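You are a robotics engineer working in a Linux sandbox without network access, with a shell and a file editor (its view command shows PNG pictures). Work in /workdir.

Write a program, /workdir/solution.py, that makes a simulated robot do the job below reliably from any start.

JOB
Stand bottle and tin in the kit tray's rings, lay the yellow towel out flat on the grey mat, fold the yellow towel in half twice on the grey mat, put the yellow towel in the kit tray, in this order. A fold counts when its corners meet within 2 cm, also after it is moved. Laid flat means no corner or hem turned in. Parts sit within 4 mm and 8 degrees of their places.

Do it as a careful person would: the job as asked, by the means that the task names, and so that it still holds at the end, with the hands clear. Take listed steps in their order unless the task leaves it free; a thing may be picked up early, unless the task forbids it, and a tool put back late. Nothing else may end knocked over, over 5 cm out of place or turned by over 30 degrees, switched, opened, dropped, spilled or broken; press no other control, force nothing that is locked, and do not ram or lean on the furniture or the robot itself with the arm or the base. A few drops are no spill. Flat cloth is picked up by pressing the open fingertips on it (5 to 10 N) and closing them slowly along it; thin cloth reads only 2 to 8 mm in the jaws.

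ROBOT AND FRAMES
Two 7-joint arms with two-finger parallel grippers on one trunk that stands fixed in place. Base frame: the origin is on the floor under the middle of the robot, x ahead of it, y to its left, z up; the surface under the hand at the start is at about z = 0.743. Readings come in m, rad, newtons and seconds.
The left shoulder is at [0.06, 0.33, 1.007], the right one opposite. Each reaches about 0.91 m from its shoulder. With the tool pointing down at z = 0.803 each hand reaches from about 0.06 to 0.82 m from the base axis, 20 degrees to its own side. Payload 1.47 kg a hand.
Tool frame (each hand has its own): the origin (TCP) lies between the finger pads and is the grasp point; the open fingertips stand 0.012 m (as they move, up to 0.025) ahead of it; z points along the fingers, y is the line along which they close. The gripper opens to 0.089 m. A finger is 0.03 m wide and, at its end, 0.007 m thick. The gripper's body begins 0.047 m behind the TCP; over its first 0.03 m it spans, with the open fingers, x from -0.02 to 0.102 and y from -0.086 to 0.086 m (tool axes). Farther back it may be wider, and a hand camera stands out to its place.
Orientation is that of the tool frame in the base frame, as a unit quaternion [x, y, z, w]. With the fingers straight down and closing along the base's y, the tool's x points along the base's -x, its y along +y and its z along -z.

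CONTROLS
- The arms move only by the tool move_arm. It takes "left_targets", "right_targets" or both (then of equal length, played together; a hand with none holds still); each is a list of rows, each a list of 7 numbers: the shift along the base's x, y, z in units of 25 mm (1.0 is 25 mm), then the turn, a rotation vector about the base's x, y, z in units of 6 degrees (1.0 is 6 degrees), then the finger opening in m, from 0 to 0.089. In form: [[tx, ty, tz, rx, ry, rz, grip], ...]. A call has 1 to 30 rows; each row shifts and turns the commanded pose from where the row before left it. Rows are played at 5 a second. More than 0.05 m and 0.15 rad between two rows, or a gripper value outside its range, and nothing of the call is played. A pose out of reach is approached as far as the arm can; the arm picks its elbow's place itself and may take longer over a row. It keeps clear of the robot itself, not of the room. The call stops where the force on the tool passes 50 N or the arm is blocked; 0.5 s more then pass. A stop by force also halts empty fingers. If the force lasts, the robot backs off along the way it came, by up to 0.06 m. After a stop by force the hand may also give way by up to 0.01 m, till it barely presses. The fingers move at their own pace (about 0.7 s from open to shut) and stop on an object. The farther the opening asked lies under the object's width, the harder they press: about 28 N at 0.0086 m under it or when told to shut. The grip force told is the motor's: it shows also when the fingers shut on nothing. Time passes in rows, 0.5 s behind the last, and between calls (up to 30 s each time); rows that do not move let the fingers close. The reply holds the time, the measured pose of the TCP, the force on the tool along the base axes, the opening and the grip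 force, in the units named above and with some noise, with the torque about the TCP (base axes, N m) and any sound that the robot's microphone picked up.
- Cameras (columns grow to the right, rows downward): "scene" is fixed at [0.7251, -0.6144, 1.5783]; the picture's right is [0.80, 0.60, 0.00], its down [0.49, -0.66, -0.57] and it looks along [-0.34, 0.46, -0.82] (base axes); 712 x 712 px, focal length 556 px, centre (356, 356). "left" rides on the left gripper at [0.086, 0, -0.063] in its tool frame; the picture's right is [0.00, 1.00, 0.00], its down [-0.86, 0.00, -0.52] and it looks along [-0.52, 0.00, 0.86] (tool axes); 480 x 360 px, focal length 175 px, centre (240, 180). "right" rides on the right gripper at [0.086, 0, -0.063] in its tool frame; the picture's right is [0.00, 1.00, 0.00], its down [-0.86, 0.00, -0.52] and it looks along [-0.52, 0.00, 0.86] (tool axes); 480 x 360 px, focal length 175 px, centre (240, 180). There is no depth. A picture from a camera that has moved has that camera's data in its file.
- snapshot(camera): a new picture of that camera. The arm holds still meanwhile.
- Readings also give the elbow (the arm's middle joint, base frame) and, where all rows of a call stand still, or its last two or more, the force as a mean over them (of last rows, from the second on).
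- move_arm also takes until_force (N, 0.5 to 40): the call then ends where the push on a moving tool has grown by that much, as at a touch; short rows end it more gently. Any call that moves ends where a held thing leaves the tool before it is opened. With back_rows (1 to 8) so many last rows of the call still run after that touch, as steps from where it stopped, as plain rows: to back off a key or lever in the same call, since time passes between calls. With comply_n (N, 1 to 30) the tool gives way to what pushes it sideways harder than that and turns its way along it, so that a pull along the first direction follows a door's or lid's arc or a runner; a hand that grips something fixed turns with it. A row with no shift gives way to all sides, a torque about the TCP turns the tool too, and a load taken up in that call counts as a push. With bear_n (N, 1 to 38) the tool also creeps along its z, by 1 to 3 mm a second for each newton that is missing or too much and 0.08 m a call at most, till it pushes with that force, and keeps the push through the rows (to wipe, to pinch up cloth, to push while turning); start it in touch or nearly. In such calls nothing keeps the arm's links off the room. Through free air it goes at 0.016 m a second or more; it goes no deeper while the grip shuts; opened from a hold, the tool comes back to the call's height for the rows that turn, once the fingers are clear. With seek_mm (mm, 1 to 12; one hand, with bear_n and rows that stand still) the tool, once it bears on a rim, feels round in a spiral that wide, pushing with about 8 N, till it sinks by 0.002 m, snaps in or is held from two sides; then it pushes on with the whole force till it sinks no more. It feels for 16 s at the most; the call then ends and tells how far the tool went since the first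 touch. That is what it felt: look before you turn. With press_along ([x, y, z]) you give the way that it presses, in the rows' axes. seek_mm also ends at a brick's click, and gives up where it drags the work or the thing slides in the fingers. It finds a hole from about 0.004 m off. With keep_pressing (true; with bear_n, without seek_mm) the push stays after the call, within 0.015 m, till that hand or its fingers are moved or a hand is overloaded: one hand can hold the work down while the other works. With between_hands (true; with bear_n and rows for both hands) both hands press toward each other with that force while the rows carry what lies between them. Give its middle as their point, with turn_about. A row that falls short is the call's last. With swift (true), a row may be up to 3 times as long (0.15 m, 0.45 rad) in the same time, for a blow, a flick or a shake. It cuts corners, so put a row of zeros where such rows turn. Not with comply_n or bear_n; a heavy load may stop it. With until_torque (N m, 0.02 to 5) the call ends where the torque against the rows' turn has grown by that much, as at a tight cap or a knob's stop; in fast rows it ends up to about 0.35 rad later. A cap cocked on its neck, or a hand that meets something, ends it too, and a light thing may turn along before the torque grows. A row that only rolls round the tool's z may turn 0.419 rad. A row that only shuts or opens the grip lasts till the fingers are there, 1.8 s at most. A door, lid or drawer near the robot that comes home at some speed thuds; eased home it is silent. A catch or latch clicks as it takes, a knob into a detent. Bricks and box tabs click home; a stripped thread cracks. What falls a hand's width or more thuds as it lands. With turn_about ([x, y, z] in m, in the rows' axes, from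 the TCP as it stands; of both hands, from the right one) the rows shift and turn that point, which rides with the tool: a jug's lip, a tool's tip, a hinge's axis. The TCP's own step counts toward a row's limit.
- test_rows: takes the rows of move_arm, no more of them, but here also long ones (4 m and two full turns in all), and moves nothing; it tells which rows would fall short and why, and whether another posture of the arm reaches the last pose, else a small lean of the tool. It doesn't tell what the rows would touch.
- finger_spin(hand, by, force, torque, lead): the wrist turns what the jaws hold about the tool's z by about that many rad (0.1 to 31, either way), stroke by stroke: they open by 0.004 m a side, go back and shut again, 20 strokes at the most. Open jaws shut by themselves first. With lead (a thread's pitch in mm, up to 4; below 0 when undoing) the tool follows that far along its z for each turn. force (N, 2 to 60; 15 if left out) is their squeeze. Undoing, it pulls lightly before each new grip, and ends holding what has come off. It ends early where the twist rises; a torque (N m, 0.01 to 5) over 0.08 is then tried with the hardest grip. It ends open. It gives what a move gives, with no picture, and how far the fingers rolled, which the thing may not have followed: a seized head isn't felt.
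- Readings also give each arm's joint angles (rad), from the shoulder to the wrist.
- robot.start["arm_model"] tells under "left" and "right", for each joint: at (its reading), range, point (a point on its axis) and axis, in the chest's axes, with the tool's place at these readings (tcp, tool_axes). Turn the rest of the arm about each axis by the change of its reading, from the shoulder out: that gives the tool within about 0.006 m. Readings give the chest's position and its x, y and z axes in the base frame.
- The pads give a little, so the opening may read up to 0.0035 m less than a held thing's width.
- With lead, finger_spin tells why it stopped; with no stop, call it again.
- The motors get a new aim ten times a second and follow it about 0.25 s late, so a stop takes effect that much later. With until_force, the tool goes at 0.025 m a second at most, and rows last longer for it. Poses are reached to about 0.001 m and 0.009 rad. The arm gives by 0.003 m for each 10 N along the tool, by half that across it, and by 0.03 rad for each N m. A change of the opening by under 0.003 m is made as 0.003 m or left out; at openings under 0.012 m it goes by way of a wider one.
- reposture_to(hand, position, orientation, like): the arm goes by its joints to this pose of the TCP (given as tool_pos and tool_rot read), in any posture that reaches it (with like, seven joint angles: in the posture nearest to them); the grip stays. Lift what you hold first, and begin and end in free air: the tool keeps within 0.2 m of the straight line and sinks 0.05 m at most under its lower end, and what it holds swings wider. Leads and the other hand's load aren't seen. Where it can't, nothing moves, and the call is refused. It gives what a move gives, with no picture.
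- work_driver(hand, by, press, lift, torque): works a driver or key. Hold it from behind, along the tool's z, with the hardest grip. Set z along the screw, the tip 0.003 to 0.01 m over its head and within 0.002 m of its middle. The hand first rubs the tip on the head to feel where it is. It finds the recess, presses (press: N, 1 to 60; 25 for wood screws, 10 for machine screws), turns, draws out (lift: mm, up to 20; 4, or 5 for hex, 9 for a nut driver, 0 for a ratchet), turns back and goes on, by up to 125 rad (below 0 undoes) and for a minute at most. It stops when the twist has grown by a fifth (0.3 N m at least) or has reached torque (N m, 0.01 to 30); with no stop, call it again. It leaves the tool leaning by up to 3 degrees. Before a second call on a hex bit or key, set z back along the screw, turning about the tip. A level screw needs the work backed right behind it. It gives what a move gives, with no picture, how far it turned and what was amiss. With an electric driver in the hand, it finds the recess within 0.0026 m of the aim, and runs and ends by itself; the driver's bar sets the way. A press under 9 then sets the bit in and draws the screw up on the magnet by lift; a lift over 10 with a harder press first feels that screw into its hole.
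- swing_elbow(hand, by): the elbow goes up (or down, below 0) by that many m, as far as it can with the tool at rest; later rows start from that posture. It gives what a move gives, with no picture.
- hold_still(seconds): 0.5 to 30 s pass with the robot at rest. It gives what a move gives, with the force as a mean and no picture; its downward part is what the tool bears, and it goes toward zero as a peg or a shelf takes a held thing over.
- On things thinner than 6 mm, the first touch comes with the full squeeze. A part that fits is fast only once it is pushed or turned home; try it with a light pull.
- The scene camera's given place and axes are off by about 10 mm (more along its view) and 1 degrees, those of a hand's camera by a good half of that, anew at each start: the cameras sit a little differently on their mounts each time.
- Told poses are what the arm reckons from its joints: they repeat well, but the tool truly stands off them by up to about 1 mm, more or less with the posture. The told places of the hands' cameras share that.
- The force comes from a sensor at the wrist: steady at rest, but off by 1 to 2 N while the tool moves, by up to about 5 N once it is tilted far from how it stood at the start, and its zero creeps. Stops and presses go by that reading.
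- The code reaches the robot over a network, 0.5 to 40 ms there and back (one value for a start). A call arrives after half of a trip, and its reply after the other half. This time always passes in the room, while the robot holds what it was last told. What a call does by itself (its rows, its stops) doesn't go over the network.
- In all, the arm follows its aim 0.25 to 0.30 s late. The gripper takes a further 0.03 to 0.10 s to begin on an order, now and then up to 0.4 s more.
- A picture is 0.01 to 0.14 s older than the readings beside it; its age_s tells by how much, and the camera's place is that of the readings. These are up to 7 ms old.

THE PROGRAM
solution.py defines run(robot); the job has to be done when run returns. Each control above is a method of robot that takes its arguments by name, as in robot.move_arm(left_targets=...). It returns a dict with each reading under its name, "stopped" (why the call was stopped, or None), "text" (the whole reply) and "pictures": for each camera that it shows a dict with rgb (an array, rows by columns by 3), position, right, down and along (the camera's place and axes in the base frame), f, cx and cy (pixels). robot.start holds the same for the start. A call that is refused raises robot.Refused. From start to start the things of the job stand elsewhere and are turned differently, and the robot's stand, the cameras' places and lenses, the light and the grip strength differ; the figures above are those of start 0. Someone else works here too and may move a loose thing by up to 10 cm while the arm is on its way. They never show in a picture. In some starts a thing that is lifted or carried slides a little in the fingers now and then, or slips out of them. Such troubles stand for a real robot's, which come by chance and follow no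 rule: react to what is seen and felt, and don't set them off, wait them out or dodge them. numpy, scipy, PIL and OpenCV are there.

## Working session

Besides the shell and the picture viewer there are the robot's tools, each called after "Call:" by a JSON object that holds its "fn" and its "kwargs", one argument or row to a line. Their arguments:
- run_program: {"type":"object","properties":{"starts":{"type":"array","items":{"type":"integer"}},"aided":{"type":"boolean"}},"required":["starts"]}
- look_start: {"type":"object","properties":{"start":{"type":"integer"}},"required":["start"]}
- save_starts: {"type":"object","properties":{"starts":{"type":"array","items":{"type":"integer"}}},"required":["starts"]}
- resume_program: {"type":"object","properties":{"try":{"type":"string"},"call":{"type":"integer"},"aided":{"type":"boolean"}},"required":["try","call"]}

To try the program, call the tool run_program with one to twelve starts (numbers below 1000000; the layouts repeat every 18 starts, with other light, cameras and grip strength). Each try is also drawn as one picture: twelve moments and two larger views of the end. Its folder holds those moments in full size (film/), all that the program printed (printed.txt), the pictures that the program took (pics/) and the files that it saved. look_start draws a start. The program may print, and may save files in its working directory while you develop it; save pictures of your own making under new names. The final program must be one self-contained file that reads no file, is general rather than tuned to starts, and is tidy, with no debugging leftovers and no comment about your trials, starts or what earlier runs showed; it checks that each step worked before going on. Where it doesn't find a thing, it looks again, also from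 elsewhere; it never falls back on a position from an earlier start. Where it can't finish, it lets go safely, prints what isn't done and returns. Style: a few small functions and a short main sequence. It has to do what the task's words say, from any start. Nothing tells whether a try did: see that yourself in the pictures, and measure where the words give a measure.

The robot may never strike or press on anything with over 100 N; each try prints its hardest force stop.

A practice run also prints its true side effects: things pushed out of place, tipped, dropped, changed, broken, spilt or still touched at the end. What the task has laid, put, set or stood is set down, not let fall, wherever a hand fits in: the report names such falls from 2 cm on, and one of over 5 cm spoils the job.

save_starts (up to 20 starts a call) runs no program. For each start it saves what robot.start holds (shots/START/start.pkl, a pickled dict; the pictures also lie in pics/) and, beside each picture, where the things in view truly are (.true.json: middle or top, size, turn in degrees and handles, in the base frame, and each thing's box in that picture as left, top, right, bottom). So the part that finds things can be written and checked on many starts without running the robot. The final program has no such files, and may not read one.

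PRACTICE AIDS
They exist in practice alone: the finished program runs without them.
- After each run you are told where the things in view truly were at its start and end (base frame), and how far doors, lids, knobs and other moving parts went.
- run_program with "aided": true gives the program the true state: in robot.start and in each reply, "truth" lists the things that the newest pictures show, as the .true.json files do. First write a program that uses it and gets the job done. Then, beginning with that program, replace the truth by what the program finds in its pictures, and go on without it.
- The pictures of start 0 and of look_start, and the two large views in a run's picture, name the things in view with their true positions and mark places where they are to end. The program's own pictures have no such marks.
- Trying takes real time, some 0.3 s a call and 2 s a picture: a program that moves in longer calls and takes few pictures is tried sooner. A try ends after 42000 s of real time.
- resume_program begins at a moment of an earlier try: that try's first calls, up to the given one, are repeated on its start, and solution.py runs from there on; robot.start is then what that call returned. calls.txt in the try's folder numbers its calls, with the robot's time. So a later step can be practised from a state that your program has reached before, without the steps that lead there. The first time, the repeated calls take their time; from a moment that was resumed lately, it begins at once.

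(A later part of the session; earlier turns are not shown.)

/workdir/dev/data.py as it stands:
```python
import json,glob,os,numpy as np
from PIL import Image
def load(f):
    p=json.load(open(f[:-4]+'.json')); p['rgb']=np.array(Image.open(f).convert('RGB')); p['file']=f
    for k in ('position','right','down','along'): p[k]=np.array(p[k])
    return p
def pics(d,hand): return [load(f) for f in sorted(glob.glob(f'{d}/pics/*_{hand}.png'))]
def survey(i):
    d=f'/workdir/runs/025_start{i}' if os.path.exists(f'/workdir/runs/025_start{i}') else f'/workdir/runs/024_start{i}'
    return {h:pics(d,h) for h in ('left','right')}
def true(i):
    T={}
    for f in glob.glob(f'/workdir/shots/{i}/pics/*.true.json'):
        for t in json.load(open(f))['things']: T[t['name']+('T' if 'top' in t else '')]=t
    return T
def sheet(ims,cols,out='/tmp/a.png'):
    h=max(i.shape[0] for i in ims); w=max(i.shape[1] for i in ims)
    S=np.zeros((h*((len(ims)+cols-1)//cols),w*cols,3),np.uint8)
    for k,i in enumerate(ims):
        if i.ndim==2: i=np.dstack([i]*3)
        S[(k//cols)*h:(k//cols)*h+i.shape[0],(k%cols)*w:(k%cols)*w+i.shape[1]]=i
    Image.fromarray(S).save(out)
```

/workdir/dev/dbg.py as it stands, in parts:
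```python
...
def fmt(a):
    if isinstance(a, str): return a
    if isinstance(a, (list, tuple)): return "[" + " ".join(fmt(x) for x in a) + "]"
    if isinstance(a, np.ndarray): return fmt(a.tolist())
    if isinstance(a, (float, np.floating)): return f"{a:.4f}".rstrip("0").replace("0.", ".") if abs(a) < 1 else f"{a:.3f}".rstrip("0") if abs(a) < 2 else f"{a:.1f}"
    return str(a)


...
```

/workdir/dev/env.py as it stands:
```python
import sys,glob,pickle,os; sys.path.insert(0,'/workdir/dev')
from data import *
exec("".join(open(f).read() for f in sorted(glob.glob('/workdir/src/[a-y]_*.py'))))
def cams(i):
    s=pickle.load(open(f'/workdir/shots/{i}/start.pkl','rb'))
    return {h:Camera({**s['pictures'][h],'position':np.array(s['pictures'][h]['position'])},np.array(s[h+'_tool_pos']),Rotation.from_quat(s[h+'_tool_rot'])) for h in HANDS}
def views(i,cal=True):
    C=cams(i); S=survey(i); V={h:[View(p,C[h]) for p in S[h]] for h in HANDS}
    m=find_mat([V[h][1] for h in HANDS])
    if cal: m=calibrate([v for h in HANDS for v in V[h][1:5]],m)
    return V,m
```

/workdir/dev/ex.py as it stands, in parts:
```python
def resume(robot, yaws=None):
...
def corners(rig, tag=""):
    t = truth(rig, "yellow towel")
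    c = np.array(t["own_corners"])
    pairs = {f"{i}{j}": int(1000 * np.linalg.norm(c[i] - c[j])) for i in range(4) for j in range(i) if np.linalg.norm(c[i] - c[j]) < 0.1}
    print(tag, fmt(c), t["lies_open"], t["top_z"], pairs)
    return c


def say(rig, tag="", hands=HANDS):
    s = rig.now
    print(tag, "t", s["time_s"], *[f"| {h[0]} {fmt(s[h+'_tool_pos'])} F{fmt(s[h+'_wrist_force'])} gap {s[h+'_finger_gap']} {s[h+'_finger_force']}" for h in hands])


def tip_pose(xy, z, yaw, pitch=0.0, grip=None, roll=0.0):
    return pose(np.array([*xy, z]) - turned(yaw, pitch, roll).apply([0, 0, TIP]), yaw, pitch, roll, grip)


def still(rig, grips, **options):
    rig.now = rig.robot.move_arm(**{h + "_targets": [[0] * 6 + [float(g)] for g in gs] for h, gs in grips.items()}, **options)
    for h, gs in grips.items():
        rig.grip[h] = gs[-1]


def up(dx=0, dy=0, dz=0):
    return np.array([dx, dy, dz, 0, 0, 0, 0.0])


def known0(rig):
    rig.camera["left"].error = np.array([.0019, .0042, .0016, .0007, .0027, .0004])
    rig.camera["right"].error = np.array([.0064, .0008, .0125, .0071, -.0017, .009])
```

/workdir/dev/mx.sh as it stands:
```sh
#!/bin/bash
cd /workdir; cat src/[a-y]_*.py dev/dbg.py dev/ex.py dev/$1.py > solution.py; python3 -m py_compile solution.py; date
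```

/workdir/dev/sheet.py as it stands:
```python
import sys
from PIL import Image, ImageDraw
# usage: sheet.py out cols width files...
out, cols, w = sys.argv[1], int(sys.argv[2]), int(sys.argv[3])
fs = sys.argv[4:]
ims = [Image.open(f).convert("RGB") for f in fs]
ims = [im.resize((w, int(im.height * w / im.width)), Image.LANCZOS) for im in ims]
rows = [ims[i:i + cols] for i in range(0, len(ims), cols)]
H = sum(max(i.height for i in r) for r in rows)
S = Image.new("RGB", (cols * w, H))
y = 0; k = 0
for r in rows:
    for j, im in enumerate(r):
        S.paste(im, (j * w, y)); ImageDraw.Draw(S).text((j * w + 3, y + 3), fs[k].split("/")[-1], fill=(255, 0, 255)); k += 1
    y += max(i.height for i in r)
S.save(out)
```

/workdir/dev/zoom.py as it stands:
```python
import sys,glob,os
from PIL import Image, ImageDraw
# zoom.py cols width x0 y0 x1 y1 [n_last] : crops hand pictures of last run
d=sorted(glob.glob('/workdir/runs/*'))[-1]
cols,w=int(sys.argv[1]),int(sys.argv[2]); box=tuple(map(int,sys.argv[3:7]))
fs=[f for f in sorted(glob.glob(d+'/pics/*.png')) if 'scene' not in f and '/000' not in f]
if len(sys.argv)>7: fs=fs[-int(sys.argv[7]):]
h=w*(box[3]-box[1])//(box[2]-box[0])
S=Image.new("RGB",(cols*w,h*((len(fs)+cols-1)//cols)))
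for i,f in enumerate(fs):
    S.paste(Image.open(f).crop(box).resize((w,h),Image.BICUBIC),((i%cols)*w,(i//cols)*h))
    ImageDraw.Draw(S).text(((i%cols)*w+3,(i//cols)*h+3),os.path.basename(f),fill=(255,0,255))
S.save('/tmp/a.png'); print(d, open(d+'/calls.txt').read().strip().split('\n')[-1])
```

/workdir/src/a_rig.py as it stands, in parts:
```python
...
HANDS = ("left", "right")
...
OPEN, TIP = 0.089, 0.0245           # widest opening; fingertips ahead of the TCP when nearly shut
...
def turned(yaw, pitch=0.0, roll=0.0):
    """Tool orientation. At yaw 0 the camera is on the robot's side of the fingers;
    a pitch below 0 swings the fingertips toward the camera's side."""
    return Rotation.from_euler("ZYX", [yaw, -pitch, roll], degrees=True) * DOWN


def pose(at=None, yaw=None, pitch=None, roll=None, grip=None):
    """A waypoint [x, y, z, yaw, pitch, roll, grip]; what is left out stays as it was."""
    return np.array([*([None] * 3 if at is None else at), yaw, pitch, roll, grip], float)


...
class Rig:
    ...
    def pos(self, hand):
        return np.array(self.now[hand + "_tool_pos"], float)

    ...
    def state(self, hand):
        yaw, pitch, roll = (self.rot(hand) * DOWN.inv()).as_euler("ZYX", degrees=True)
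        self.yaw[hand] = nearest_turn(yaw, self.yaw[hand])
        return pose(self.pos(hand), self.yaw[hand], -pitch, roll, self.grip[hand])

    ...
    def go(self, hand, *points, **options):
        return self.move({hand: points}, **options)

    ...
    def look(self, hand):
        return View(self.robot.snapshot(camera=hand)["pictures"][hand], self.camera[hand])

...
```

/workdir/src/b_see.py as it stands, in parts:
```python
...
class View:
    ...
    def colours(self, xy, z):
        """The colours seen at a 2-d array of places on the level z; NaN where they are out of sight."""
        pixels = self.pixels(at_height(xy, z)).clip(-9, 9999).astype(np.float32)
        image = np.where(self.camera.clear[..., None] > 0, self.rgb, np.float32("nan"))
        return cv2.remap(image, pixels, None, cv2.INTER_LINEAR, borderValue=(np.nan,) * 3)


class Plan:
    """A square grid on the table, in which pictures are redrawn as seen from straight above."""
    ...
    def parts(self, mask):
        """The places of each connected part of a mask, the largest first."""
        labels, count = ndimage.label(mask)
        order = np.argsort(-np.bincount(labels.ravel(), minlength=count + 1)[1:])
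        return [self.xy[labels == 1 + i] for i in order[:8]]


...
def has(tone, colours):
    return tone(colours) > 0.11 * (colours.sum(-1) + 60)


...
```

Call:
{"fn": "resume_program", "kwargs": {
  "try": "029_start0",
  "call": 65,
  "aided": true
}}

```text
start 0: the program ran to its end; ended at 131 s after 31 calls; force stops 0; side effects: none; picture: runs/036_start0/film.png
truly, at the start (base frame, m): polish bottle middle [0.681, 0.111, 0.801], turned -45.0 degrees; wax tin middle [0.585, 0.234, 0.76], turned -76.0 degrees; yellow towel middle [0.304, 0.205, 0.758], its own corners [[0.215, 0.309, 0.759], [0.288, 0.253, 0.741], [0.276, 0.049, 0.744], [0.428, 0.167, 0.741]], 32% lying open; grey mat top [0.395, -0.095, 0.743], turned -90.0 degrees; kit tray top [0.348, -0.413, 0.744], turned -90.0 degrees; kit tray middle [0.381, -0.413, 0.757], turned -90.0 degrees
truly, at the end (base frame, m): polish bottle middle [0.681, 0.111, 0.801], turned -45.0 degrees; wax tin middle [0.585, 0.234, 0.76], turned -76.0 degrees; yellow towel middle [0.432, -0.146, 0.747], its own corners [[0.353, -0.085, 0.746], [0.363, -0.086, 0.745], [0.368, -0.067, 0.744], [0.357, -0.084, 0.744]], 28% lying open; grey mat top [0.395, -0.095, 0.743], turned -90.0 degrees; kit tray top [0.348, -0.413, 0.744], turned -90.0 degrees; kit tray middle [0.381, -0.413, 0.757], turned -90.0 degrees
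 [[.337 .053 .748] [.34 -.232 .747] [.339 -.242 .75] [.336 .051 .744]] 0.48 0.759 {'21': 10, '30': 4}
 [[.343 .04 .75] [.351 -.225 .747] [.348 -.235 .751] [.339 .043 .744]] 0.47 0.771 {'21': 11, '30': 7}
 [[.352 .028 .75] [.364 -.218 .748] [.361 -.228 .751] [.345 .03 .744]] 0.45 0.778 {'21': 10, '30': 9}
 [[.357 .028 .75] [.364 -.218 .748] [.361 -.228 .751] [.35 .031 .744]] 0.46 0.778 {'21': 10, '30': 9}
shut t 118.0 | l [.3661 -.0969 .7769] F[.3 . .4] gap 0.0048 3.3 | r [.499 -.0968 .7755] F[-.3 .1 .3] gap 0.002 28.0
 [[.352 .017 .748] [.361 -.216 .746] [.361 -.227 .752] [.346 .016 .744]] 0.45 0.776 {'21': 12, '30': 7}
up t 120.1 | l [.3655 -.0369 .9264] F[.4 -.1 .4] gap 0.0048 2.4 | r [.4987 -.0371 .9279] F[-.3 .1 .1] gap 0.002 28.0
 [[.364 -.041 .784] [.368 -.047 .779] [.37 -.057 .764] [.364 -.042 .781]] 0.09 0.926 {'10': 8, '20': 26, '21': 18, '30': 3, '31': 6, '32': 23}
down t 123.1 | l [.3659 -.2017 .7799] F[1.1 .8 .4] gap 0.0053 5.0 | r [.5002 -.2016 .7797] F[-.9 .7 1.1] gap 0.002 28.0
 [[.353 -.085 .747] [.363 -.086 .745] [.368 -.067 .744] [.357 -.083 .746]] 0.25 0.779 {'10': 10, '20': 23, '21': 19, '30': 4, '31': 6, '32': 19}
end [[.353 -.085 .746] [.363 -.086 .745] [.368 -.067 .744] [.357 -.084 .744]] 0.28 0.762 {'10': 10, '20': 23, '21': 19, '30': 4, '31': 6, '32': 20}
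```

```bash
cd /workdir && cat runs/036_start0/log.txt; python3 dev/zoom.py 4 380 60 70 420 340 7
```

```text
/workdir/runs/036_start0 96 130.6 s snapshot
```

View /tmp/a.png

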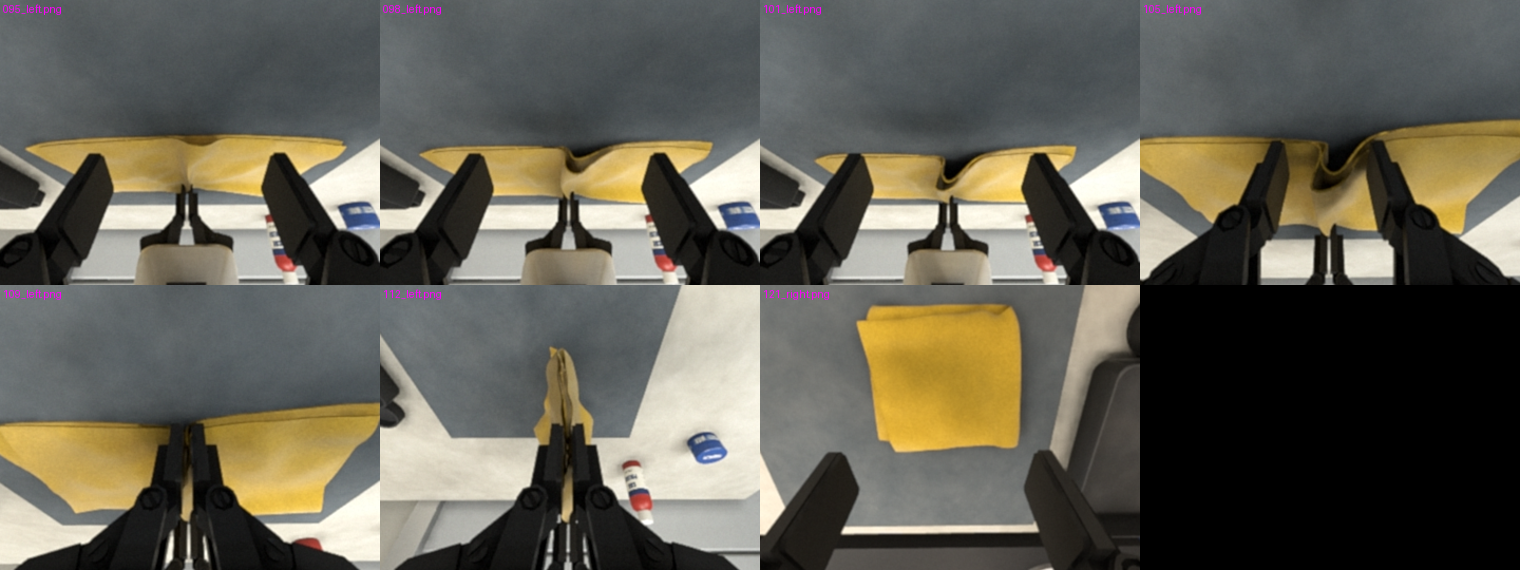

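```bash
cd /workdir
cat > dev/x11.py <<'EOF'
def run(robot):
    rig = resume(robot); known0(rig)
    v = rig.look("right")
    plan = Plan([0.43, -0.14], 0.3, 0.001)
    part = plan.parts(has(yellowness, v.colours(plan.xy, 0.748)))[0]
    print(fmt(part.min(0)), fmt(part.max(0)))
    x = 0.43
    ys = part[abs(part[:, 0] - x) < 0.01][:, 1].min(); print(ys)
    G, out = 0.026, 0.014
    g = G + out
    R = tip_pose([x, ys + G - g / 2], 0.748, -180, 0, g)
    rig.go("right", R + up(dz=0.03), R + up(dz=0.002), step=0.016)
    still(rig, {"right": [g] * 4}, bear_n=6); say(rig, "press", ["right"]); rig.look("right")
    gs = [*np.arange(g - 0.006, 0.011, -0.006), 0, 0]
    for part in (slice(0, 3), slice(3, None)):
        rows = [[0, float((a - c) / 2 / 0.025), 0, 0, 0, 0, float(c)] for a, c in zip([g] + gs, gs)][part]
        rig.now = robot.move_arm(right_targets=rows, bear_n=6); say(rig, "shut", ["right"]); rig.look("right")
    rig.grip["right"] = 0
    corners(rig)
    P = rig.state("right")
    rig.go("right", P + up(0, 0.02, 0.03), P + up(0, 0.07, 0.11), P + up(0, 0.10, 0.19), step=0.03)
    say(rig, "up", ["right"]); corners(rig); rig.look("right")
    T = tip_pose([0.348, -0.413], 0.746, -180, 0, 0)
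    rig.go("right", T + up(0, 0.075, 0.19), T + up(0, 0.07, 0.14), step=0.03)
    rig.go("right", *[T + up(0, dy, dz) for dy, dz in ((0.06, 0.115), (0.0, 0.065), (-0.04, 0.028), (-0.06, 0.012))], step=0.025)
    corners(rig)
    still(rig, {"right": [0.03]})
    rig.go("right", pose(rig.pos("right") + [0, -0.005, 0.04]), pose([0.37, -0.413, 0.87], -180, -10, 0, OPEN))
    corners(rig, "end"); rig.look("right")
EOF
dev/mx.sh x11; tail -1 runs/036_start0/calls.txt
```

```text
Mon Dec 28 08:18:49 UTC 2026
96 130.6 s snapshot
```

Call:
{"fn": "resume_program", "kwargs": {
  "try": "036_start0",
  "call": 96,
  "aided": true
}}

```text
start 0: the program ran to its end; ended at 148 s after 22 calls; force stops 0; side effects: none; picture: runs/037_start0/film.png
truly, at the start (base frame, m): polish bottle middle [0.681, 0.111, 0.801], turned -45.0 degrees; wax tin middle [0.585, 0.234, 0.76], turned -76.0 degrees; yellow towel middle [0.304, 0.205, 0.758], its own corners [[0.215, 0.309, 0.759], [0.288, 0.253, 0.741], [0.276, 0.049, 0.744], [0.428, 0.167, 0.741]], 32% lying open; grey mat top [0.395, -0.095, 0.743], turned -90.0 degrees; kit tray top [0.348, -0.413, 0.744], turned -90.0 degrees; kit tray middle [0.381, -0.413, 0.757], turned -90.0 degrees
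truly, at the end (base frame, m): polish bottle middle [0.681, 0.111, 0.801], turned -45.0 degrees; wax tin middle [0.585, 0.234, 0.76], turned -76.0 degrees; yellow towel middle [0.367, -0.375, 0.762], its own corners [[0.29, -0.344, 0.749], [0.292, -0.363, 0.745], [0.465, -0.266, 0.744], [0.37, -0.268, 0.769]], 34% lying open; grey mat top [0.395, -0.095, 0.743], turned -90.0 degrees; kit tray top [0.348, -0.413, 0.744], turned -90.0 degrees; kit tray middle [0.381, -0.413, 0.757], turned -90.0 degrees
[.353 -.231] [.511 -.066]
-0.22900000000000004
press t 135.4 | r [.43 -.2226 .7695] F[-2.6 .2 6.1] gap 0.0405 0.8
shut t 136.5 | r [.4311 -.214 .7703] F[-.6 -.6 5.6] gap 0.0228 0.3
shut t 137.8 | r [.4314 -.2052 .7702] F[-3.1 -5.0 15.5] gap 0.002 27.6
 [[.352 -.085 .746] [.363 -.086 .745] [.368 -.067 .744] [.357 -.083 .744]] 0.26 0.764 {'10': 11, '20': 24, '21': 19, '30': 5, '31': 6, '32': 19}
up t 140.1 | r [.4294 -.1027 .9579] F[. .1 -.7] gap 0.002 27.7
 [[.365 -.087 .799] [.368 -.114 .799] [.422 -.076 .744] [.402 -.096 .745]] 0.1 0.945 {'10': 27, '20': 79, '21': 85, '30': 66, '31': 66, '32': 28}
 [[.29 -.344 .75] [.292 -.363 .745] [.465 -.266 .744] [.37 -.268 .77]] 0.33 0.804 {'10': 19, '32': 98}
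end [[.29 -.344 .749] [.292 -.363 .745] [.465 -.266 .744] [.37 -.268 .769]] 0.34 0.803 {'10': 19, '32': 98}
```

```bash
cd /workdir && cat runs/037_start0/log.txt; python3 dev/zoom.py 3 420 60 70 420 340 5
```

```text
/workdir/runs/037_start0 118 148.2 s snapshot
```

View /tmp/a.png

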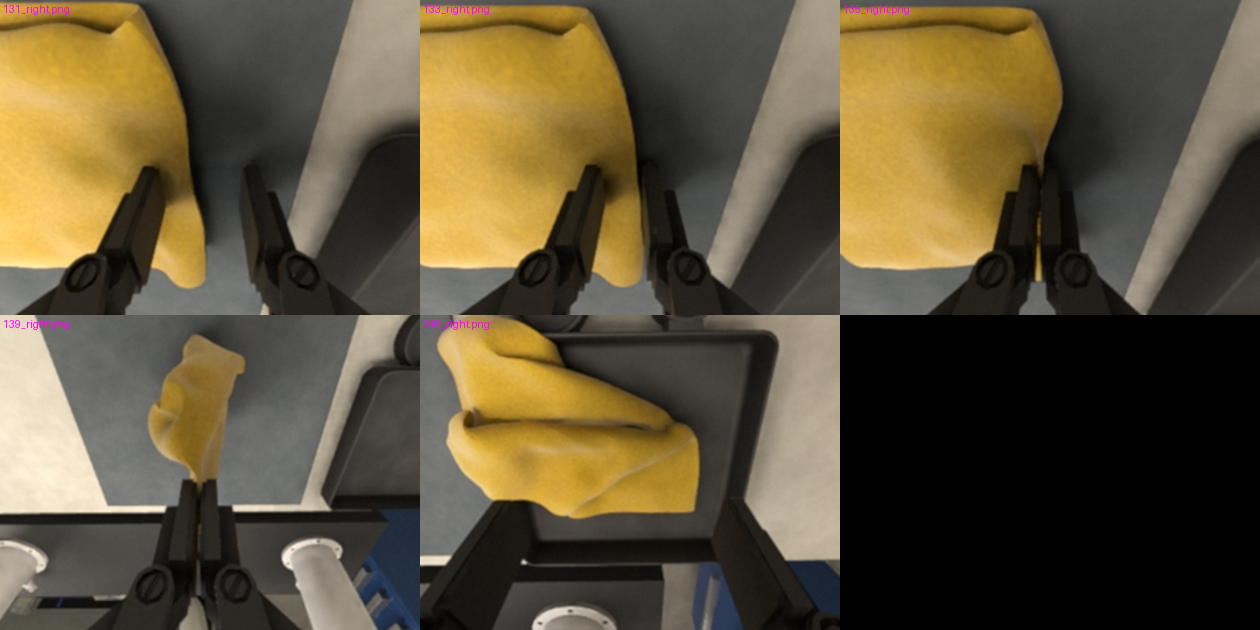

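```bash
cd /workdir && cat > dev/x12.py <<'EOF'
def run(robot):
    rig = resume(robot); known0(rig)
    edge, inward, yaw, G, drop = PARAM
    edge, inward = np.array(edge), np.array(inward, float)
    out = 0.010
    inner = edge + inward * G
    sign = np.sign(turned(yaw).apply([0, 1, 0])[:2] @ inward)
    def at(g, dz=0):
        roll = np.degrees(np.arcsin(drop / max(g, 0.025)))
        r = max((roll, -roll), key=lambda r: sign * turned(yaw, 0, r).apply([0, 1, 0])[2])
        return tip_pose(inner - inward * g / 2, 0.743 + drop / 2 + dz, yaw, 0, g, r)
    g = G + out
    rig.go("right", at(g, 0.04), at(g, 0.004), step=0.016)
    still(rig, {"right": [g] * 4}, bear_n=6); say(rig, "press", ["right"]); print(rig.now["right_ft_torque"]); rig.look("right")
    gs = [*np.arange(g - 0.006, 0.011, -0.006), 0, 0]
    for part in (gs[:len(gs) // 2], gs[len(gs) // 2:]):
        ps = [at(g) for g in part]
        for p in ps: p[2] = np.nan
        rig.go("right", *ps, bear_n=6); say(rig, "shut", ["right"]); print(rig.now["right_ft_torque"]); rig.look("right")
    corners(rig)
    P = rig.state("right")
    rig.go("right", P + up(*inward * 0.01, 0.04), step=0.03)
    say(rig, "up", ["right"]); corners(rig); rig.look("right")
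EOF
(echo "PARAM = ([0.43, -0.229], [0, 1], -180, 0.045, 0.004)"; cat dev/x12.py) > dev/xa.py; dev/mx.sh xa
```

```text
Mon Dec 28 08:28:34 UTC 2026
```

Call:
{"fn": "resume_program", "kwargs": {
  "try": "036_start0",
  "call": 96,
  "aided": true
}}

```text
start 0: the program ran to its end; ended at 140 s after 14 calls; force stops 0; side effects: polishing towel is still touched; picture: runs/038_start0/film.png
truly, at the start (base frame, m): polish bottle middle [0.681, 0.111, 0.801], turned -45.0 degrees; wax tin middle [0.585, 0.234, 0.76], turned -76.0 degrees; yellow towel middle [0.304, 0.205, 0.758], its own corners [[0.215, 0.309, 0.759], [0.288, 0.253, 0.741], [0.276, 0.049, 0.744], [0.428, 0.167, 0.741]], 32% lying open; grey mat top [0.395, -0.095, 0.743], turned -90.0 degrees; kit tray top [0.348, -0.413, 0.744], turned -90.0 degrees; kit tray middle [0.381, -0.413, 0.757], turned -90.0 degrees
truly, at the end (base frame, m): polish bottle middle [0.681, 0.111, 0.801], turned -45.0 degrees; wax tin middle [0.585, 0.234, 0.76], turned -76.0 degrees; yellow towel middle [0.433, -0.136, 0.76], its own corners [[0.353, -0.089, 0.748], [0.365, -0.076, 0.745], [0.371, -0.057, 0.744], [0.361, -0.079, 0.749]], 23% lying open; grey mat top [0.395, -0.095, 0.743], turned -90.0 degrees; kit tray top [0.348, -0.413, 0.744], turned -90.0 degrees; kit tray middle [0.381, -0.413, 0.757], turned -90.0 degrees
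press t 135.3 | r [.43 -.2129 .7664] F[-5.6 -2.4 10.2] gap 0.0556 2.9
[-0.28, 0.14, -0.06]
shut t 136.9 | r [.4304 -.2034 .7702] F[-1.3 -3.9 5.2] gap 0.0313 1.6
[-0.05, 0.08, 0.03]
shut t 138.4 | r [.4302 -.1881 .7711] F[-.4 -4.3 4.9] gap 0.0065 9.8
[0.02, -0.04, -0.04]
 [[.353 -.086 .749] [.365 -.076 .744] [.371 -.057 .744] [.359 -.076 .75]] 0.25 0.773 {'10': 16, '20': 34, '21': 19, '30': 11, '31': 8, '32': 23}
up t 139.9 | r [.4292 -.1773 .8101] F[-.1 . .] gap 0.0032 28.6
 [[.353 -.089 .748] [.365 -.076 .745] [.371 -.057 .744] [.361 -.079 .749]] 0.23 0.812 {'10': 17, '20': 36, '21': 19, '30': 12, '31': 6, '32': 24}
```

```bash
cd /workdir && python3 dev/zoom.py 4 380 90 110 390 340 4; cp /tmp/a.png /tmp/b.png; (echo "PARAM = ([0.508, -0.16], [-1, 0], -270, 0.04, 0.004)"; cat dev/x12.py) > dev/xa.py; dev/mx.sh xa
```

```text
/workdir/runs/038_start0 110 139.9 s snapshot
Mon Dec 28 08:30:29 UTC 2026
```

Call:
{"fn": "resume_program", "kwargs": {
  "try": "036_start0",
  "call": 96,
  "aided": true
}}

```text
start 0: the program ran to its end; ended at 141 s after 14 calls; force stops 0; side effects: polishing towel is still touched; picture: runs/039_start0/film.png
truly, at the start (base frame, m): polish bottle middle [0.681, 0.111, 0.801], turned -45.0 degrees; wax tin middle [0.585, 0.234, 0.76], turned -76.0 degrees; yellow towel middle [0.304, 0.205, 0.758], its own corners [[0.215, 0.309, 0.759], [0.288, 0.253, 0.741], [0.276, 0.049, 0.744], [0.428, 0.167, 0.741]], 32% lying open; grey mat top [0.395, -0.095, 0.743], turned -90.0 degrees; kit tray top [0.348, -0.413, 0.744], turned -90.0 degrees; kit tray middle [0.381, -0.413, 0.757], turned -90.0 degrees
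truly, at the end (base frame, m): polish bottle middle [0.681, 0.111, 0.801], turned -45.0 degrees; wax tin middle [0.585, 0.234, 0.76], turned -76.0 degrees; yellow towel middle [0.421, -0.147, 0.759], its own corners [[0.355, -0.082, 0.747], [0.363, -0.086, 0.745], [0.369, -0.066, 0.744], [0.356, -0.083, 0.744]], 22% lying open; grey mat top [0.395, -0.095, 0.743], turned -90.0 degrees; kit tray top [0.348, -0.413, 0.744], turned -90.0 degrees; kit tray middle [0.381, -0.413, 0.757], turned -90.0 degrees
press t 136.7 | r [.4966 -.1601 .767] F[-.9 -1.6 7.3] gap 0.0503 2.0
[0.0, -0.09, 0.01]
shut t 138.1 | r [.4888 -.1599 .7701] F[5.3 -.8 8.3] gap 0.026 2.4
[-0.08, -0.23, 0.05]
shut t 140.0 | r [.4702 -.1594 .7704] F[3.1 -.2 4.3] gap 0.0109 25.6
[-0.01, -0.12, 0.01]
 [[.355 -.083 .747] [.363 -.086 .745] [.368 -.066 .744] [.356 -.084 .744]] 0.23 0.772 {'10': 8, '20': 21, '21': 20, '30': 3, '31': 7, '32': 21}
up t 140.9 | r [.456 -.1604 .807] F[.5 .4 -.9] gap 0.0104 24.0
 [[.355 -.082 .747] [.363 -.086 .745] [.369 -.066 .744] [.356 -.083 .744]] 0.22 0.806 {'10': 9, '20': 21, '21': 20, '30': 3, '31': 7, '32': 21}
```

```bash
cd /workdir && python3 dev/zoom.py 4 380 90 110 390 340 4; python3 dev/sheet.py /tmp/a.png 1 1520 /tmp/b.png /tmp/a.png
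```

```text
/workdir/runs/039_start0 110 141.0 s snapshot
```

View /tmp/a.png

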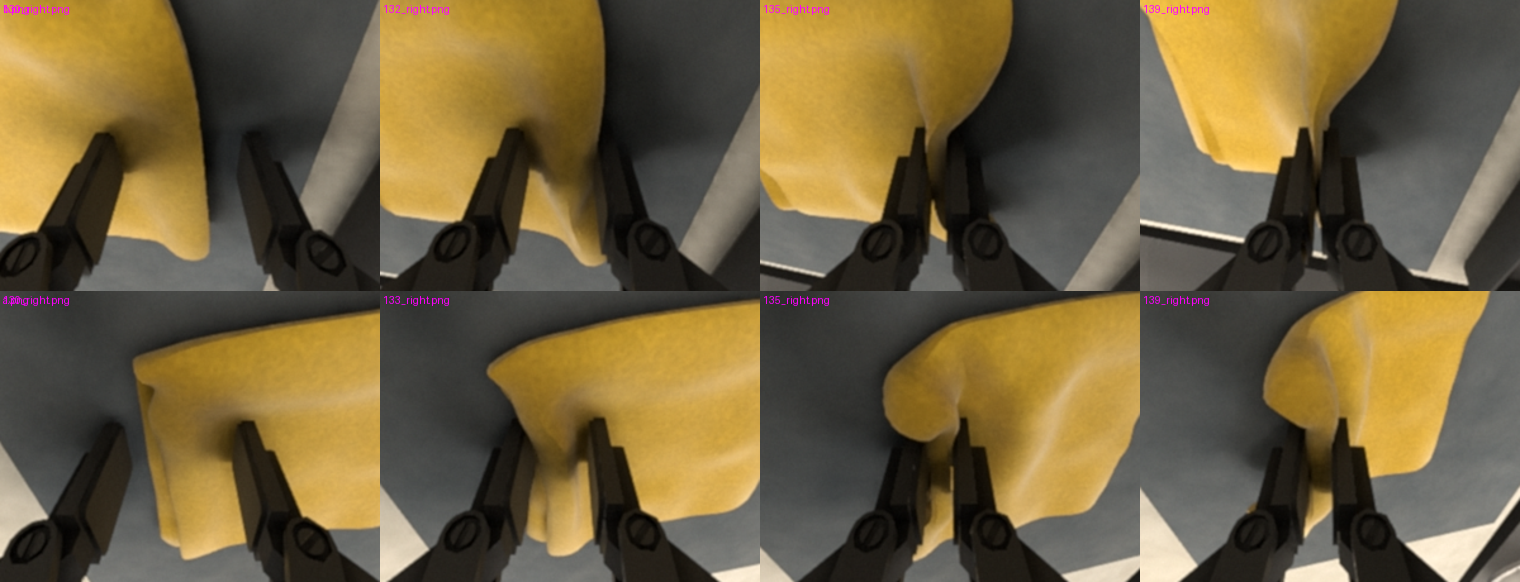

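```bash
cd /workdir && cat > dev/x13.py <<'EOF'
def run(robot):
    rig = resume(robot); known0(rig); rig.grip["right"] = 0
    P = rig.state("right"); P[5] = 0
    rig.go("right", P + up(-0.04, 0, 0.06), P + up(-0.06, 0, 0.14), step=0.025)
    say(rig, "up", ["right"]); corners(rig); rig.look("right")
    T = tip_pose([0.348, -0.413], 0.746, -180, 0, 0)
    rig.go("right", T + up(0, -0.06, 0.18), step=0.025, turn=6); corners(rig)
    rig.go("right", *[T + up(0, dy, dz) for dy, dz in ((-0.07, 0.115), (-0.055, 0.09), (-0.01, 0.05), (0.025, 0.02), (0.04, 0.008))], step=0.02)
    corners(rig)
    still(rig, {"right": [0.03]})
    rig.go("right", pose(rig.pos("right") + [0, 0.005, 0.04]), pose([0.37, -0.40, 0.90], -180, -10, 0, OPEN))
    corners(rig, "end"); rig.look("right")
EOF
dev/mx.sh x13
```

```text
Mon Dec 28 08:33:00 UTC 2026
```

Call:
{"fn": "resume_program", "kwargs": {
  "try": "039_start0",
  "call": 110,
  "aided": true
}}

```text
start 0: the program ran to its end; ended at 154 s after 14 calls; force stops 0; side effects: none; picture: runs/040_start0/film.png
truly, at the start (base frame, m): polish bottle middle [0.681, 0.111, 0.801], turned -45.0 degrees; wax tin middle [0.585, 0.234, 0.76], turned -76.0 degrees; yellow towel middle [0.304, 0.205, 0.758], its own corners [[0.215, 0.309, 0.759], [0.288, 0.253, 0.741], [0.276, 0.049, 0.744], [0.428, 0.167, 0.741]], 32% lying open; grey mat top [0.395, -0.095, 0.743], turned -90.0 degrees; kit tray top [0.348, -0.413, 0.744], turned -90.0 degrees; kit tray middle [0.381, -0.413, 0.757], turned -90.0 degrees
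truly, at the end (base frame, m): polish bottle middle [0.681, 0.111, 0.801], turned -45.0 degrees; wax tin middle [0.585, 0.234, 0.76], turned -76.0 degrees; yellow towel middle [0.362, -0.427, 0.764], its own corners [[0.29, -0.491, 0.745], [0.341, -0.431, 0.745], [0.369, -0.374, 0.745], [0.28, -0.465, 0.752]], 24% lying open; grey mat top [0.395, -0.095, 0.743], turned -90.0 degrees; kit tray middle [0.381, -0.413, 0.757], turned -90.0 degrees
up t 144.0 | r [.396 -.1603 .948] F[-.1 -.2 -.4] gap 0.0104 24.7
 [[.375 -.103 .793] [.367 -.167 .744] [.401 -.134 .744] [.396 -.092 .79]] 0.13 0.944 {'10': 81, '20': 63, '21': 47, '30': 23, '31': 92, '32': 62}
 [[.298 -.489 .794] [.341 -.431 .745] [.368 -.374 .745] [.285 -.483 .792]] 0.14 0.943 {'10': 87, '21': 63, '30': 14, '31': 89}
 [[.29 -.491 .745] [.341 -.431 .745] [.37 -.373 .745] [.281 -.465 .752]] 0.23 0.805 {'10': 78, '21': 64, '30': 28, '31': 69}
end [[.29 -.491 .745] [.341 -.431 .745] [.369 -.374 .745] [.28 -.465 .752]] 0.24 0.804 {'10': 78, '21': 63, '30': 28, '31': 70}
```

```bash
cd /workdir && cat runs/040_start0/log.txt; python3 dev/zoom.py 2 520 60 50 420 320 2
```

```text
/workdir/runs/040_start0 124 153.6 s snapshot
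```

View /tmp/a.png

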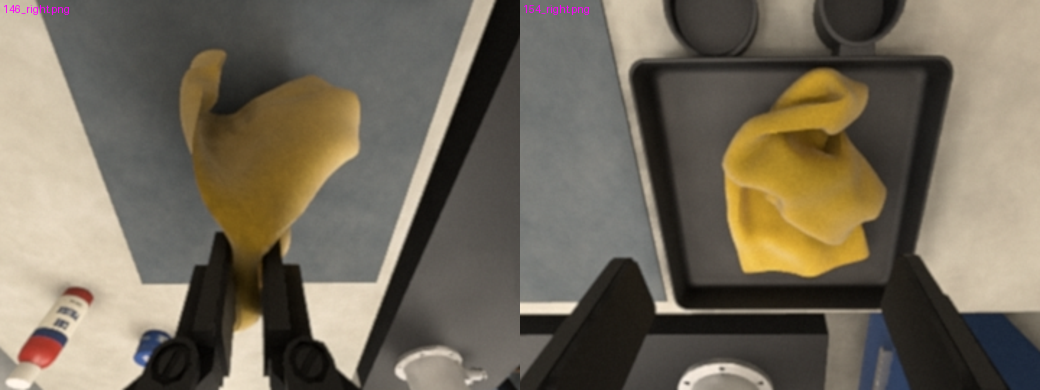

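```bash
cd /workdir && sed -n 97,110p runs/037_start0/calls.txt | tr '\n' ';'; cat > dev/x14.py <<'EOF'
def run(robot):
    rig = resume(robot); known0(rig); rig.grip["right"] = 0
    P = rig.state("right")
    rig.go("right", P + up(0, 0.004, 0.015), P + up(0, 0.018, 0.032), step=0.01)
    say(rig, "up", ["right"]); corners(rig); rig.look("right")
    P[6] = 0.022
    rig.go("right", P + up(0, 0.018, 0.032), P + up(0, 0.018, 0.007), step=0.01); rig.look("right")
    still(rig, {"right": [0.012, 0, 0]})
    say(rig, "shut", ["right"]); corners(rig); rig.look("right")
    P = rig.state("right")
    rig.go("right", P + up(0, 0.01, 0.03), P + up(0, 0.05, 0.10), P + up(0, 0.07, 0.17), step=0.025)
    say(rig, "up", ["right"]); corners(rig); rig.look("right")
    T = tip_pose([0.348, -0.413], 0.746, -180, 0, 0)
    rig.go("right", T + up(0, 0.07, 0.17), step=0.025); corners(rig)
    rig.go("right", *[T + up(0, dy, dz) for dy, dz in ((0.07, 0.115), (0.055, 0.09), (0.01, 0.05), (-0.025, 0.022), (-0.045, 0.012))], step=0.02)
    corners(rig)
    still(rig, {"right": [0.03]})
    rig.go("right", pose(rig.pos("right") + [0, -0.01, 0.02]), pose(rig.pos("right") + [0, -0.015, 0.05]), pose([0.37, -0.413, 0.89], -180, -10, 0, OPEN))
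    corners(rig, "end"); rig.look("right")
EOF
dev/mx.sh x14
```

```text
97 131.6 s hold_still;98 131.6 s snapshot;99 131.6 s snapshot;100 131.7 s snapshot;101 134.0 s move_arm;102 135.4 s move_arm;103 135.4 s snapshot;104 136.5 s move_arm;105 136.5 s snapshot;106 137.8 s move_arm;107 137.8 s snapshot;108 137.8 s snapshot;109 140.1 s move_arm;110 140.1 s snapshot;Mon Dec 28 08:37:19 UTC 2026
```

Call:
{"fn": "resume_program", "kwargs": {
  "try": "037_start0",
  "call": 106,
  "aided": true
}}

```text
start 0: the program ran to its end; ended at 163 s after 22 calls; force stops 0; side effects: none; picture: runs/041_start0/film.png
truly, at the start (base frame, m): polish bottle middle [0.681, 0.111, 0.801], turned -45.0 degrees; wax tin middle [0.585, 0.234, 0.76], turned -76.0 degrees; yellow towel middle [0.304, 0.205, 0.758], its own corners [[0.215, 0.309, 0.759], [0.288, 0.253, 0.741], [0.276, 0.049, 0.744], [0.428, 0.167, 0.741]], 32% lying open; grey mat top [0.395, -0.095, 0.743], turned -90.0 degrees; kit tray top [0.348, -0.413, 0.744], turned -90.0 degrees; kit tray middle [0.381, -0.413, 0.757], turned -90.0 degrees
truly, at the end (base frame, m): polish bottle middle [0.681, 0.111, 0.801], turned -45.0 degrees; wax tin middle [0.585, 0.234, 0.76], turned -76.0 degrees; yellow towel middle [0.351, -0.327, 0.761], its own corners [[0.293, -0.352, 0.747], [0.27, -0.286, 0.776], [0.42, -0.178, 0.744], [0.407, -0.234, 0.756]], 38% lying open; grey mat top [0.395, -0.095, 0.743], turned -90.0 degrees; kit tray top [0.348, -0.413, 0.744], turned -90.0 degrees; kit tray middle [0.381, -0.413, 0.757], turned -90.0 degrees
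up t 140.3 | r [.4296 -.1856 .7998] F[-.2 . -.3] gap 0.002 27.5
 [[.352 -.085 .746] [.363 -.086 .745] [.368 -.067 .744] [.357 -.083 .744]] 0.23 0.789 {'10': 11, '20': 24, '21': 19, '30': 5, '31': 6, '32': 19}
shut t 152.5 | r [.4318 -.1868 .7781] F[-.2 .2 1.7] gap 0.0012 3.0
 [[.346 -.098 .745] [.363 -.086 .745] [.368 -.067 .744] [.357 -.083 .75]] 0.24 0.779 {'10': 20, '20': 38, '21': 19, '30': 19, '31': 8, '32': 20}
up t 154.8 | r [.4309 -.1163 .9477] F[. .1 -.7] gap 0.0012 3.0
 [[.371 -.094 .824] [.362 -.091 .744] [.368 -.065 .744] [.355 -.082 .744]] 0.13 0.926 {'10': 80, '20': 85, '21': 26, '30': 82, '31': 11, '32': 21}
 [[.298 -.328 .811] [.273 -.28 .747] [.418 -.148 .744] [.406 -.199 .753]] 0.28 0.918 {'10': 83, '32': 53}
 [[.293 -.353 .747] [.27 -.286 .777] [.42 -.178 .744] [.406 -.233 .758]] 0.38 0.794 {'10': 76, '32': 58}
end [[.293 -.352 .747] [.27 -.286 .776] [.42 -.178 .744] [.407 -.234 .756]] 0.38 0.794 {'10': 75, '32': 58}
```

```bash
cd /workdir && cat runs/041_start0/log.txt; python3 dev/zoom.py 3 420 60 50 420 320 5
```

```text
/workdir/runs/041_start0 128 163.4 s snapshot
```

View /tmp/a.png

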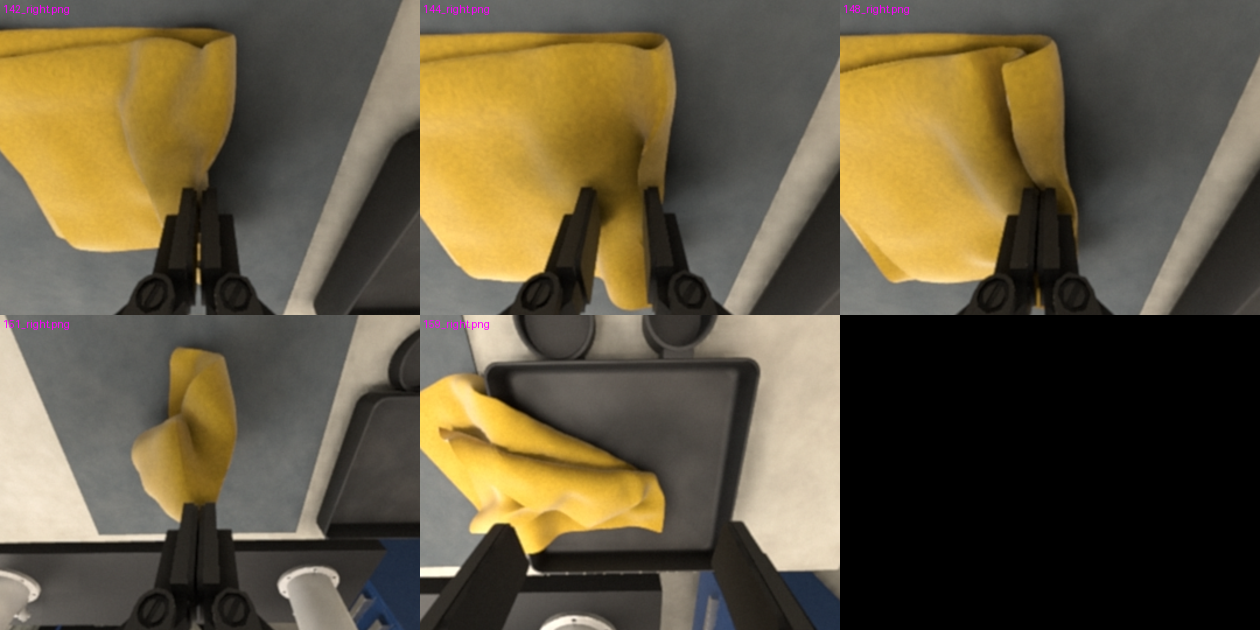

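```bash
cd /workdir && sed -n 78,92p runs/036_start0/calls.txt | tr '\n' ';'; python3 - <<'EOF'
exec(open('dev/env.py').read())
for i in range(18):
    T=true(i); print(i,T['grey matT']['top'][:2],end='; ')
EOF
cat > dev/x15.py <<'EOF'
def run(robot):
    rig = resume(robot); known0(rig); rig.grip = {h: 0 for h in HANDS}
    still(rig, {"right": [0.03]})
    rig.go("right", pose(rig.pos("right") + [0.01, -0.01, 0.03]), pose(rig.pos("right") + [0.1, -0.1, 0.1]))
    rig.go("right", pose([0.60, -0.2, 0.87], -180, 20, 0, OPEN))
    P = rig.state("left"); P[4] = 0
    rig.go("left", P + up(0, 0.01, -0.004), step=0.005); say(rig, "low", ["left"]); rig.look("right")
    Q = P + up(0, 0.01, -0.004); Q[6] = 0.04
    rig.go("left", Q); corners(rig, "open"); rig.look("left"); rig.look("right")
    Q[6] = 0
    rig.go("left", Q, Q); say(rig, "reshut", ["left"]); corners(rig); rig.look("left")
    d = np.array([1, 1]) / 2 ** 0.5
    rig.go("left", *[Q + up(*d * s, dz) for s, dz in ((0.01, 0.04), (0.05, 0.11), (0.09, 0.18), (0.10, 0.22))], step=0.025)
    corners(rig, "up"); rig.look("right")
    rig.go("left", *[Q + up(*d * s, dz) for s, dz in ((0.19, 0.20), (0.18, 0.165), (0.12, 0.11), (0.05, 0.05), (0.01, 0.015), (0, 0.008))], step=0.025)
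    corners(rig, "down")
    still(rig, {"left": [0.03]})
    rig.go("left", pose(rig.pos("left") + [0, -0.01, 0.03]), pose(rig.pos("left") + [-0.04, -0.01, 0.1]), pose([0.3, 0.25, 0.95]))
    rig.go("right", pose([0.42, -0.14, 0.87], -180, -10, 0, OPEN))
    corners(rig, "end"); rig.look("right")
EOF
dev/mx.sh x15
```

```text
78 102.5 s snapshot;79 103.8 s move_arm;80 103.8 s snapshot;81 106.0 s move_arm;82 106.0 s snapshot;83 118.0 s move_arm;84 118.0 s snapshot;85 118.0 s snapshot;86 120.1 s move_arm;87 120.1 s snapshot;88 120.1 s snapshot;89 123.1 s move_arm;90 123.1 s snapshot;91 124.0 s move_arm;92 125.3 s move_arm;0 [0.395, -0.095]; 1 [0.445, -0.045]; 2 [0.545, 0.005]; 3 [0.595, -0.145]; 4 [0.545, -0.045]; 5 [0.395, -0.095]; 6 [0.595, -0.145]; 7 [0.495, 0.005]; 8 [0.445, -0.045]; 9 [0.495, 0.055]; 10 [0.545, -0.045]; 11 [0.445, -0.045]; 12 [0.545, -0.095]; 13 [0.595, -0.095]; 14 [0.445, -0.095]; 15 [0.445, -0.145]; 16 [0.445, -0.045]; 17 [0.495, -0.095]; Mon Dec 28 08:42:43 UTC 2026
```

Call:
{"fn": "resume_program", "kwargs": {
  "try": "036_start0",
  "call": 89,
  "aided": true
}}

```text
start 0: the program ran to its end; ended at 139 s after 25 calls; force stops 0; side effects: none; picture: runs/042_start0/film.png
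truly, at the start (base frame, m): polish bottle middle [0.681, 0.111, 0.801], turned -45.0 degrees; wax tin middle [0.585, 0.234, 0.76], turned -76.0 degrees; yellow towel middle [0.304, 0.205, 0.758], its own corners [[0.215, 0.309, 0.759], [0.288, 0.253, 0.741], [0.276, 0.049, 0.744], [0.428, 0.167, 0.741]], 32% lying open; grey mat top [0.395, -0.095, 0.743], turned -90.0 degrees; kit tray top [0.348, -0.413, 0.744], turned -90.0 degrees; kit tray middle [0.381, -0.413, 0.757], turned -90.0 degrees
truly, at the end (base frame, m): polish bottle middle [0.681, 0.111, 0.801], turned -45.0 degrees; wax tin middle [0.585, 0.234, 0.76], turned -76.0 degrees; yellow towel middle [0.438, -0.159, 0.747], its own corners [[0.353, -0.107, 0.744], [0.364, -0.105, 0.745], [0.368, -0.085, 0.744], [0.359, -0.105, 0.744]], 28% lying open; grey mat top [0.395, -0.095, 0.743], turned -90.0 degrees; kit tray top [0.348, -0.413, 0.744], turned -90.0 degrees; kit tray middle [0.381, -0.413, 0.757], turned -90.0 degrees
low t 128.9 | l [.3662 -.1929 .7767] F[1.2 -1.3 1.8] gap 0.0053 3.8
open [[.353 -.082 .747] [.363 -.086 .744] [.369 -.066 .744] [.358 -.081 .745]] 0.27 0.768 {'10': 11, '20': 22, '21': 20, '30': 5, '31': 7, '32': 18}
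reshut t 131.2 | l [.3659 -.191 .7764] F[.3 -.3 .9] gap 0.0041 27.9
 [[.354 -.081 .746] [.363 -.086 .744] [.369 -.066 .744] [.358 -.08 .744]] 0.25 0.774 {'10': 10, '20': 21, '21': 20, '30': 4, '31': 7, '32': 17}
up [[.358 -.118 .75] [.364 -.106 .747] [.368 -.086 .744] [.36 -.115 .748]] 0.18 0.864 {'10': 13, '20': 34, '21': 20, '30': 4, '31': 9, '32': 30}
down [[.358 -.118 .75] [.364 -.106 .746] [.368 -.086 .744] [.36 -.115 .748]] 0.18 0.863 {'10': 14, '20': 34, '21': 20, '30': 4, '31': 10, '32': 30}
end [[.353 -.107 .744] [.364 -.105 .745] [.368 -.085 .744] [.359 -.105 .744]] 0.28 0.765 {'10': 11, '20': 26, '21': 20, '30': 6, '31': 5, '32': 21}
```

```bash
cd /workdir && cat runs/042_start0/log.txt; python3 dev/zoom.py 3 420 60 50 420 320 6
```

```text
   !! 132.9 left hand  : row 6 (row 6: the arm would meet the other arm; short by 0.02 m and 0.0 rad)
   !! 133.7 left hand  : row 1 (row 1: the arm would meet the other arm; short by 0.023 m and 0.0 rad)
   !! 135.6 left hand  : row 1 (row 1: the arm would meet the other arm; short by 0.032 m and 0.0 rad)
   !! 138.7 right hand : row 4 (row 4: the arm would meet the other arm; short by 0.038 m and 0.105 rad)
/workdir/runs/042_start0 114 138.7 s snapshot
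```

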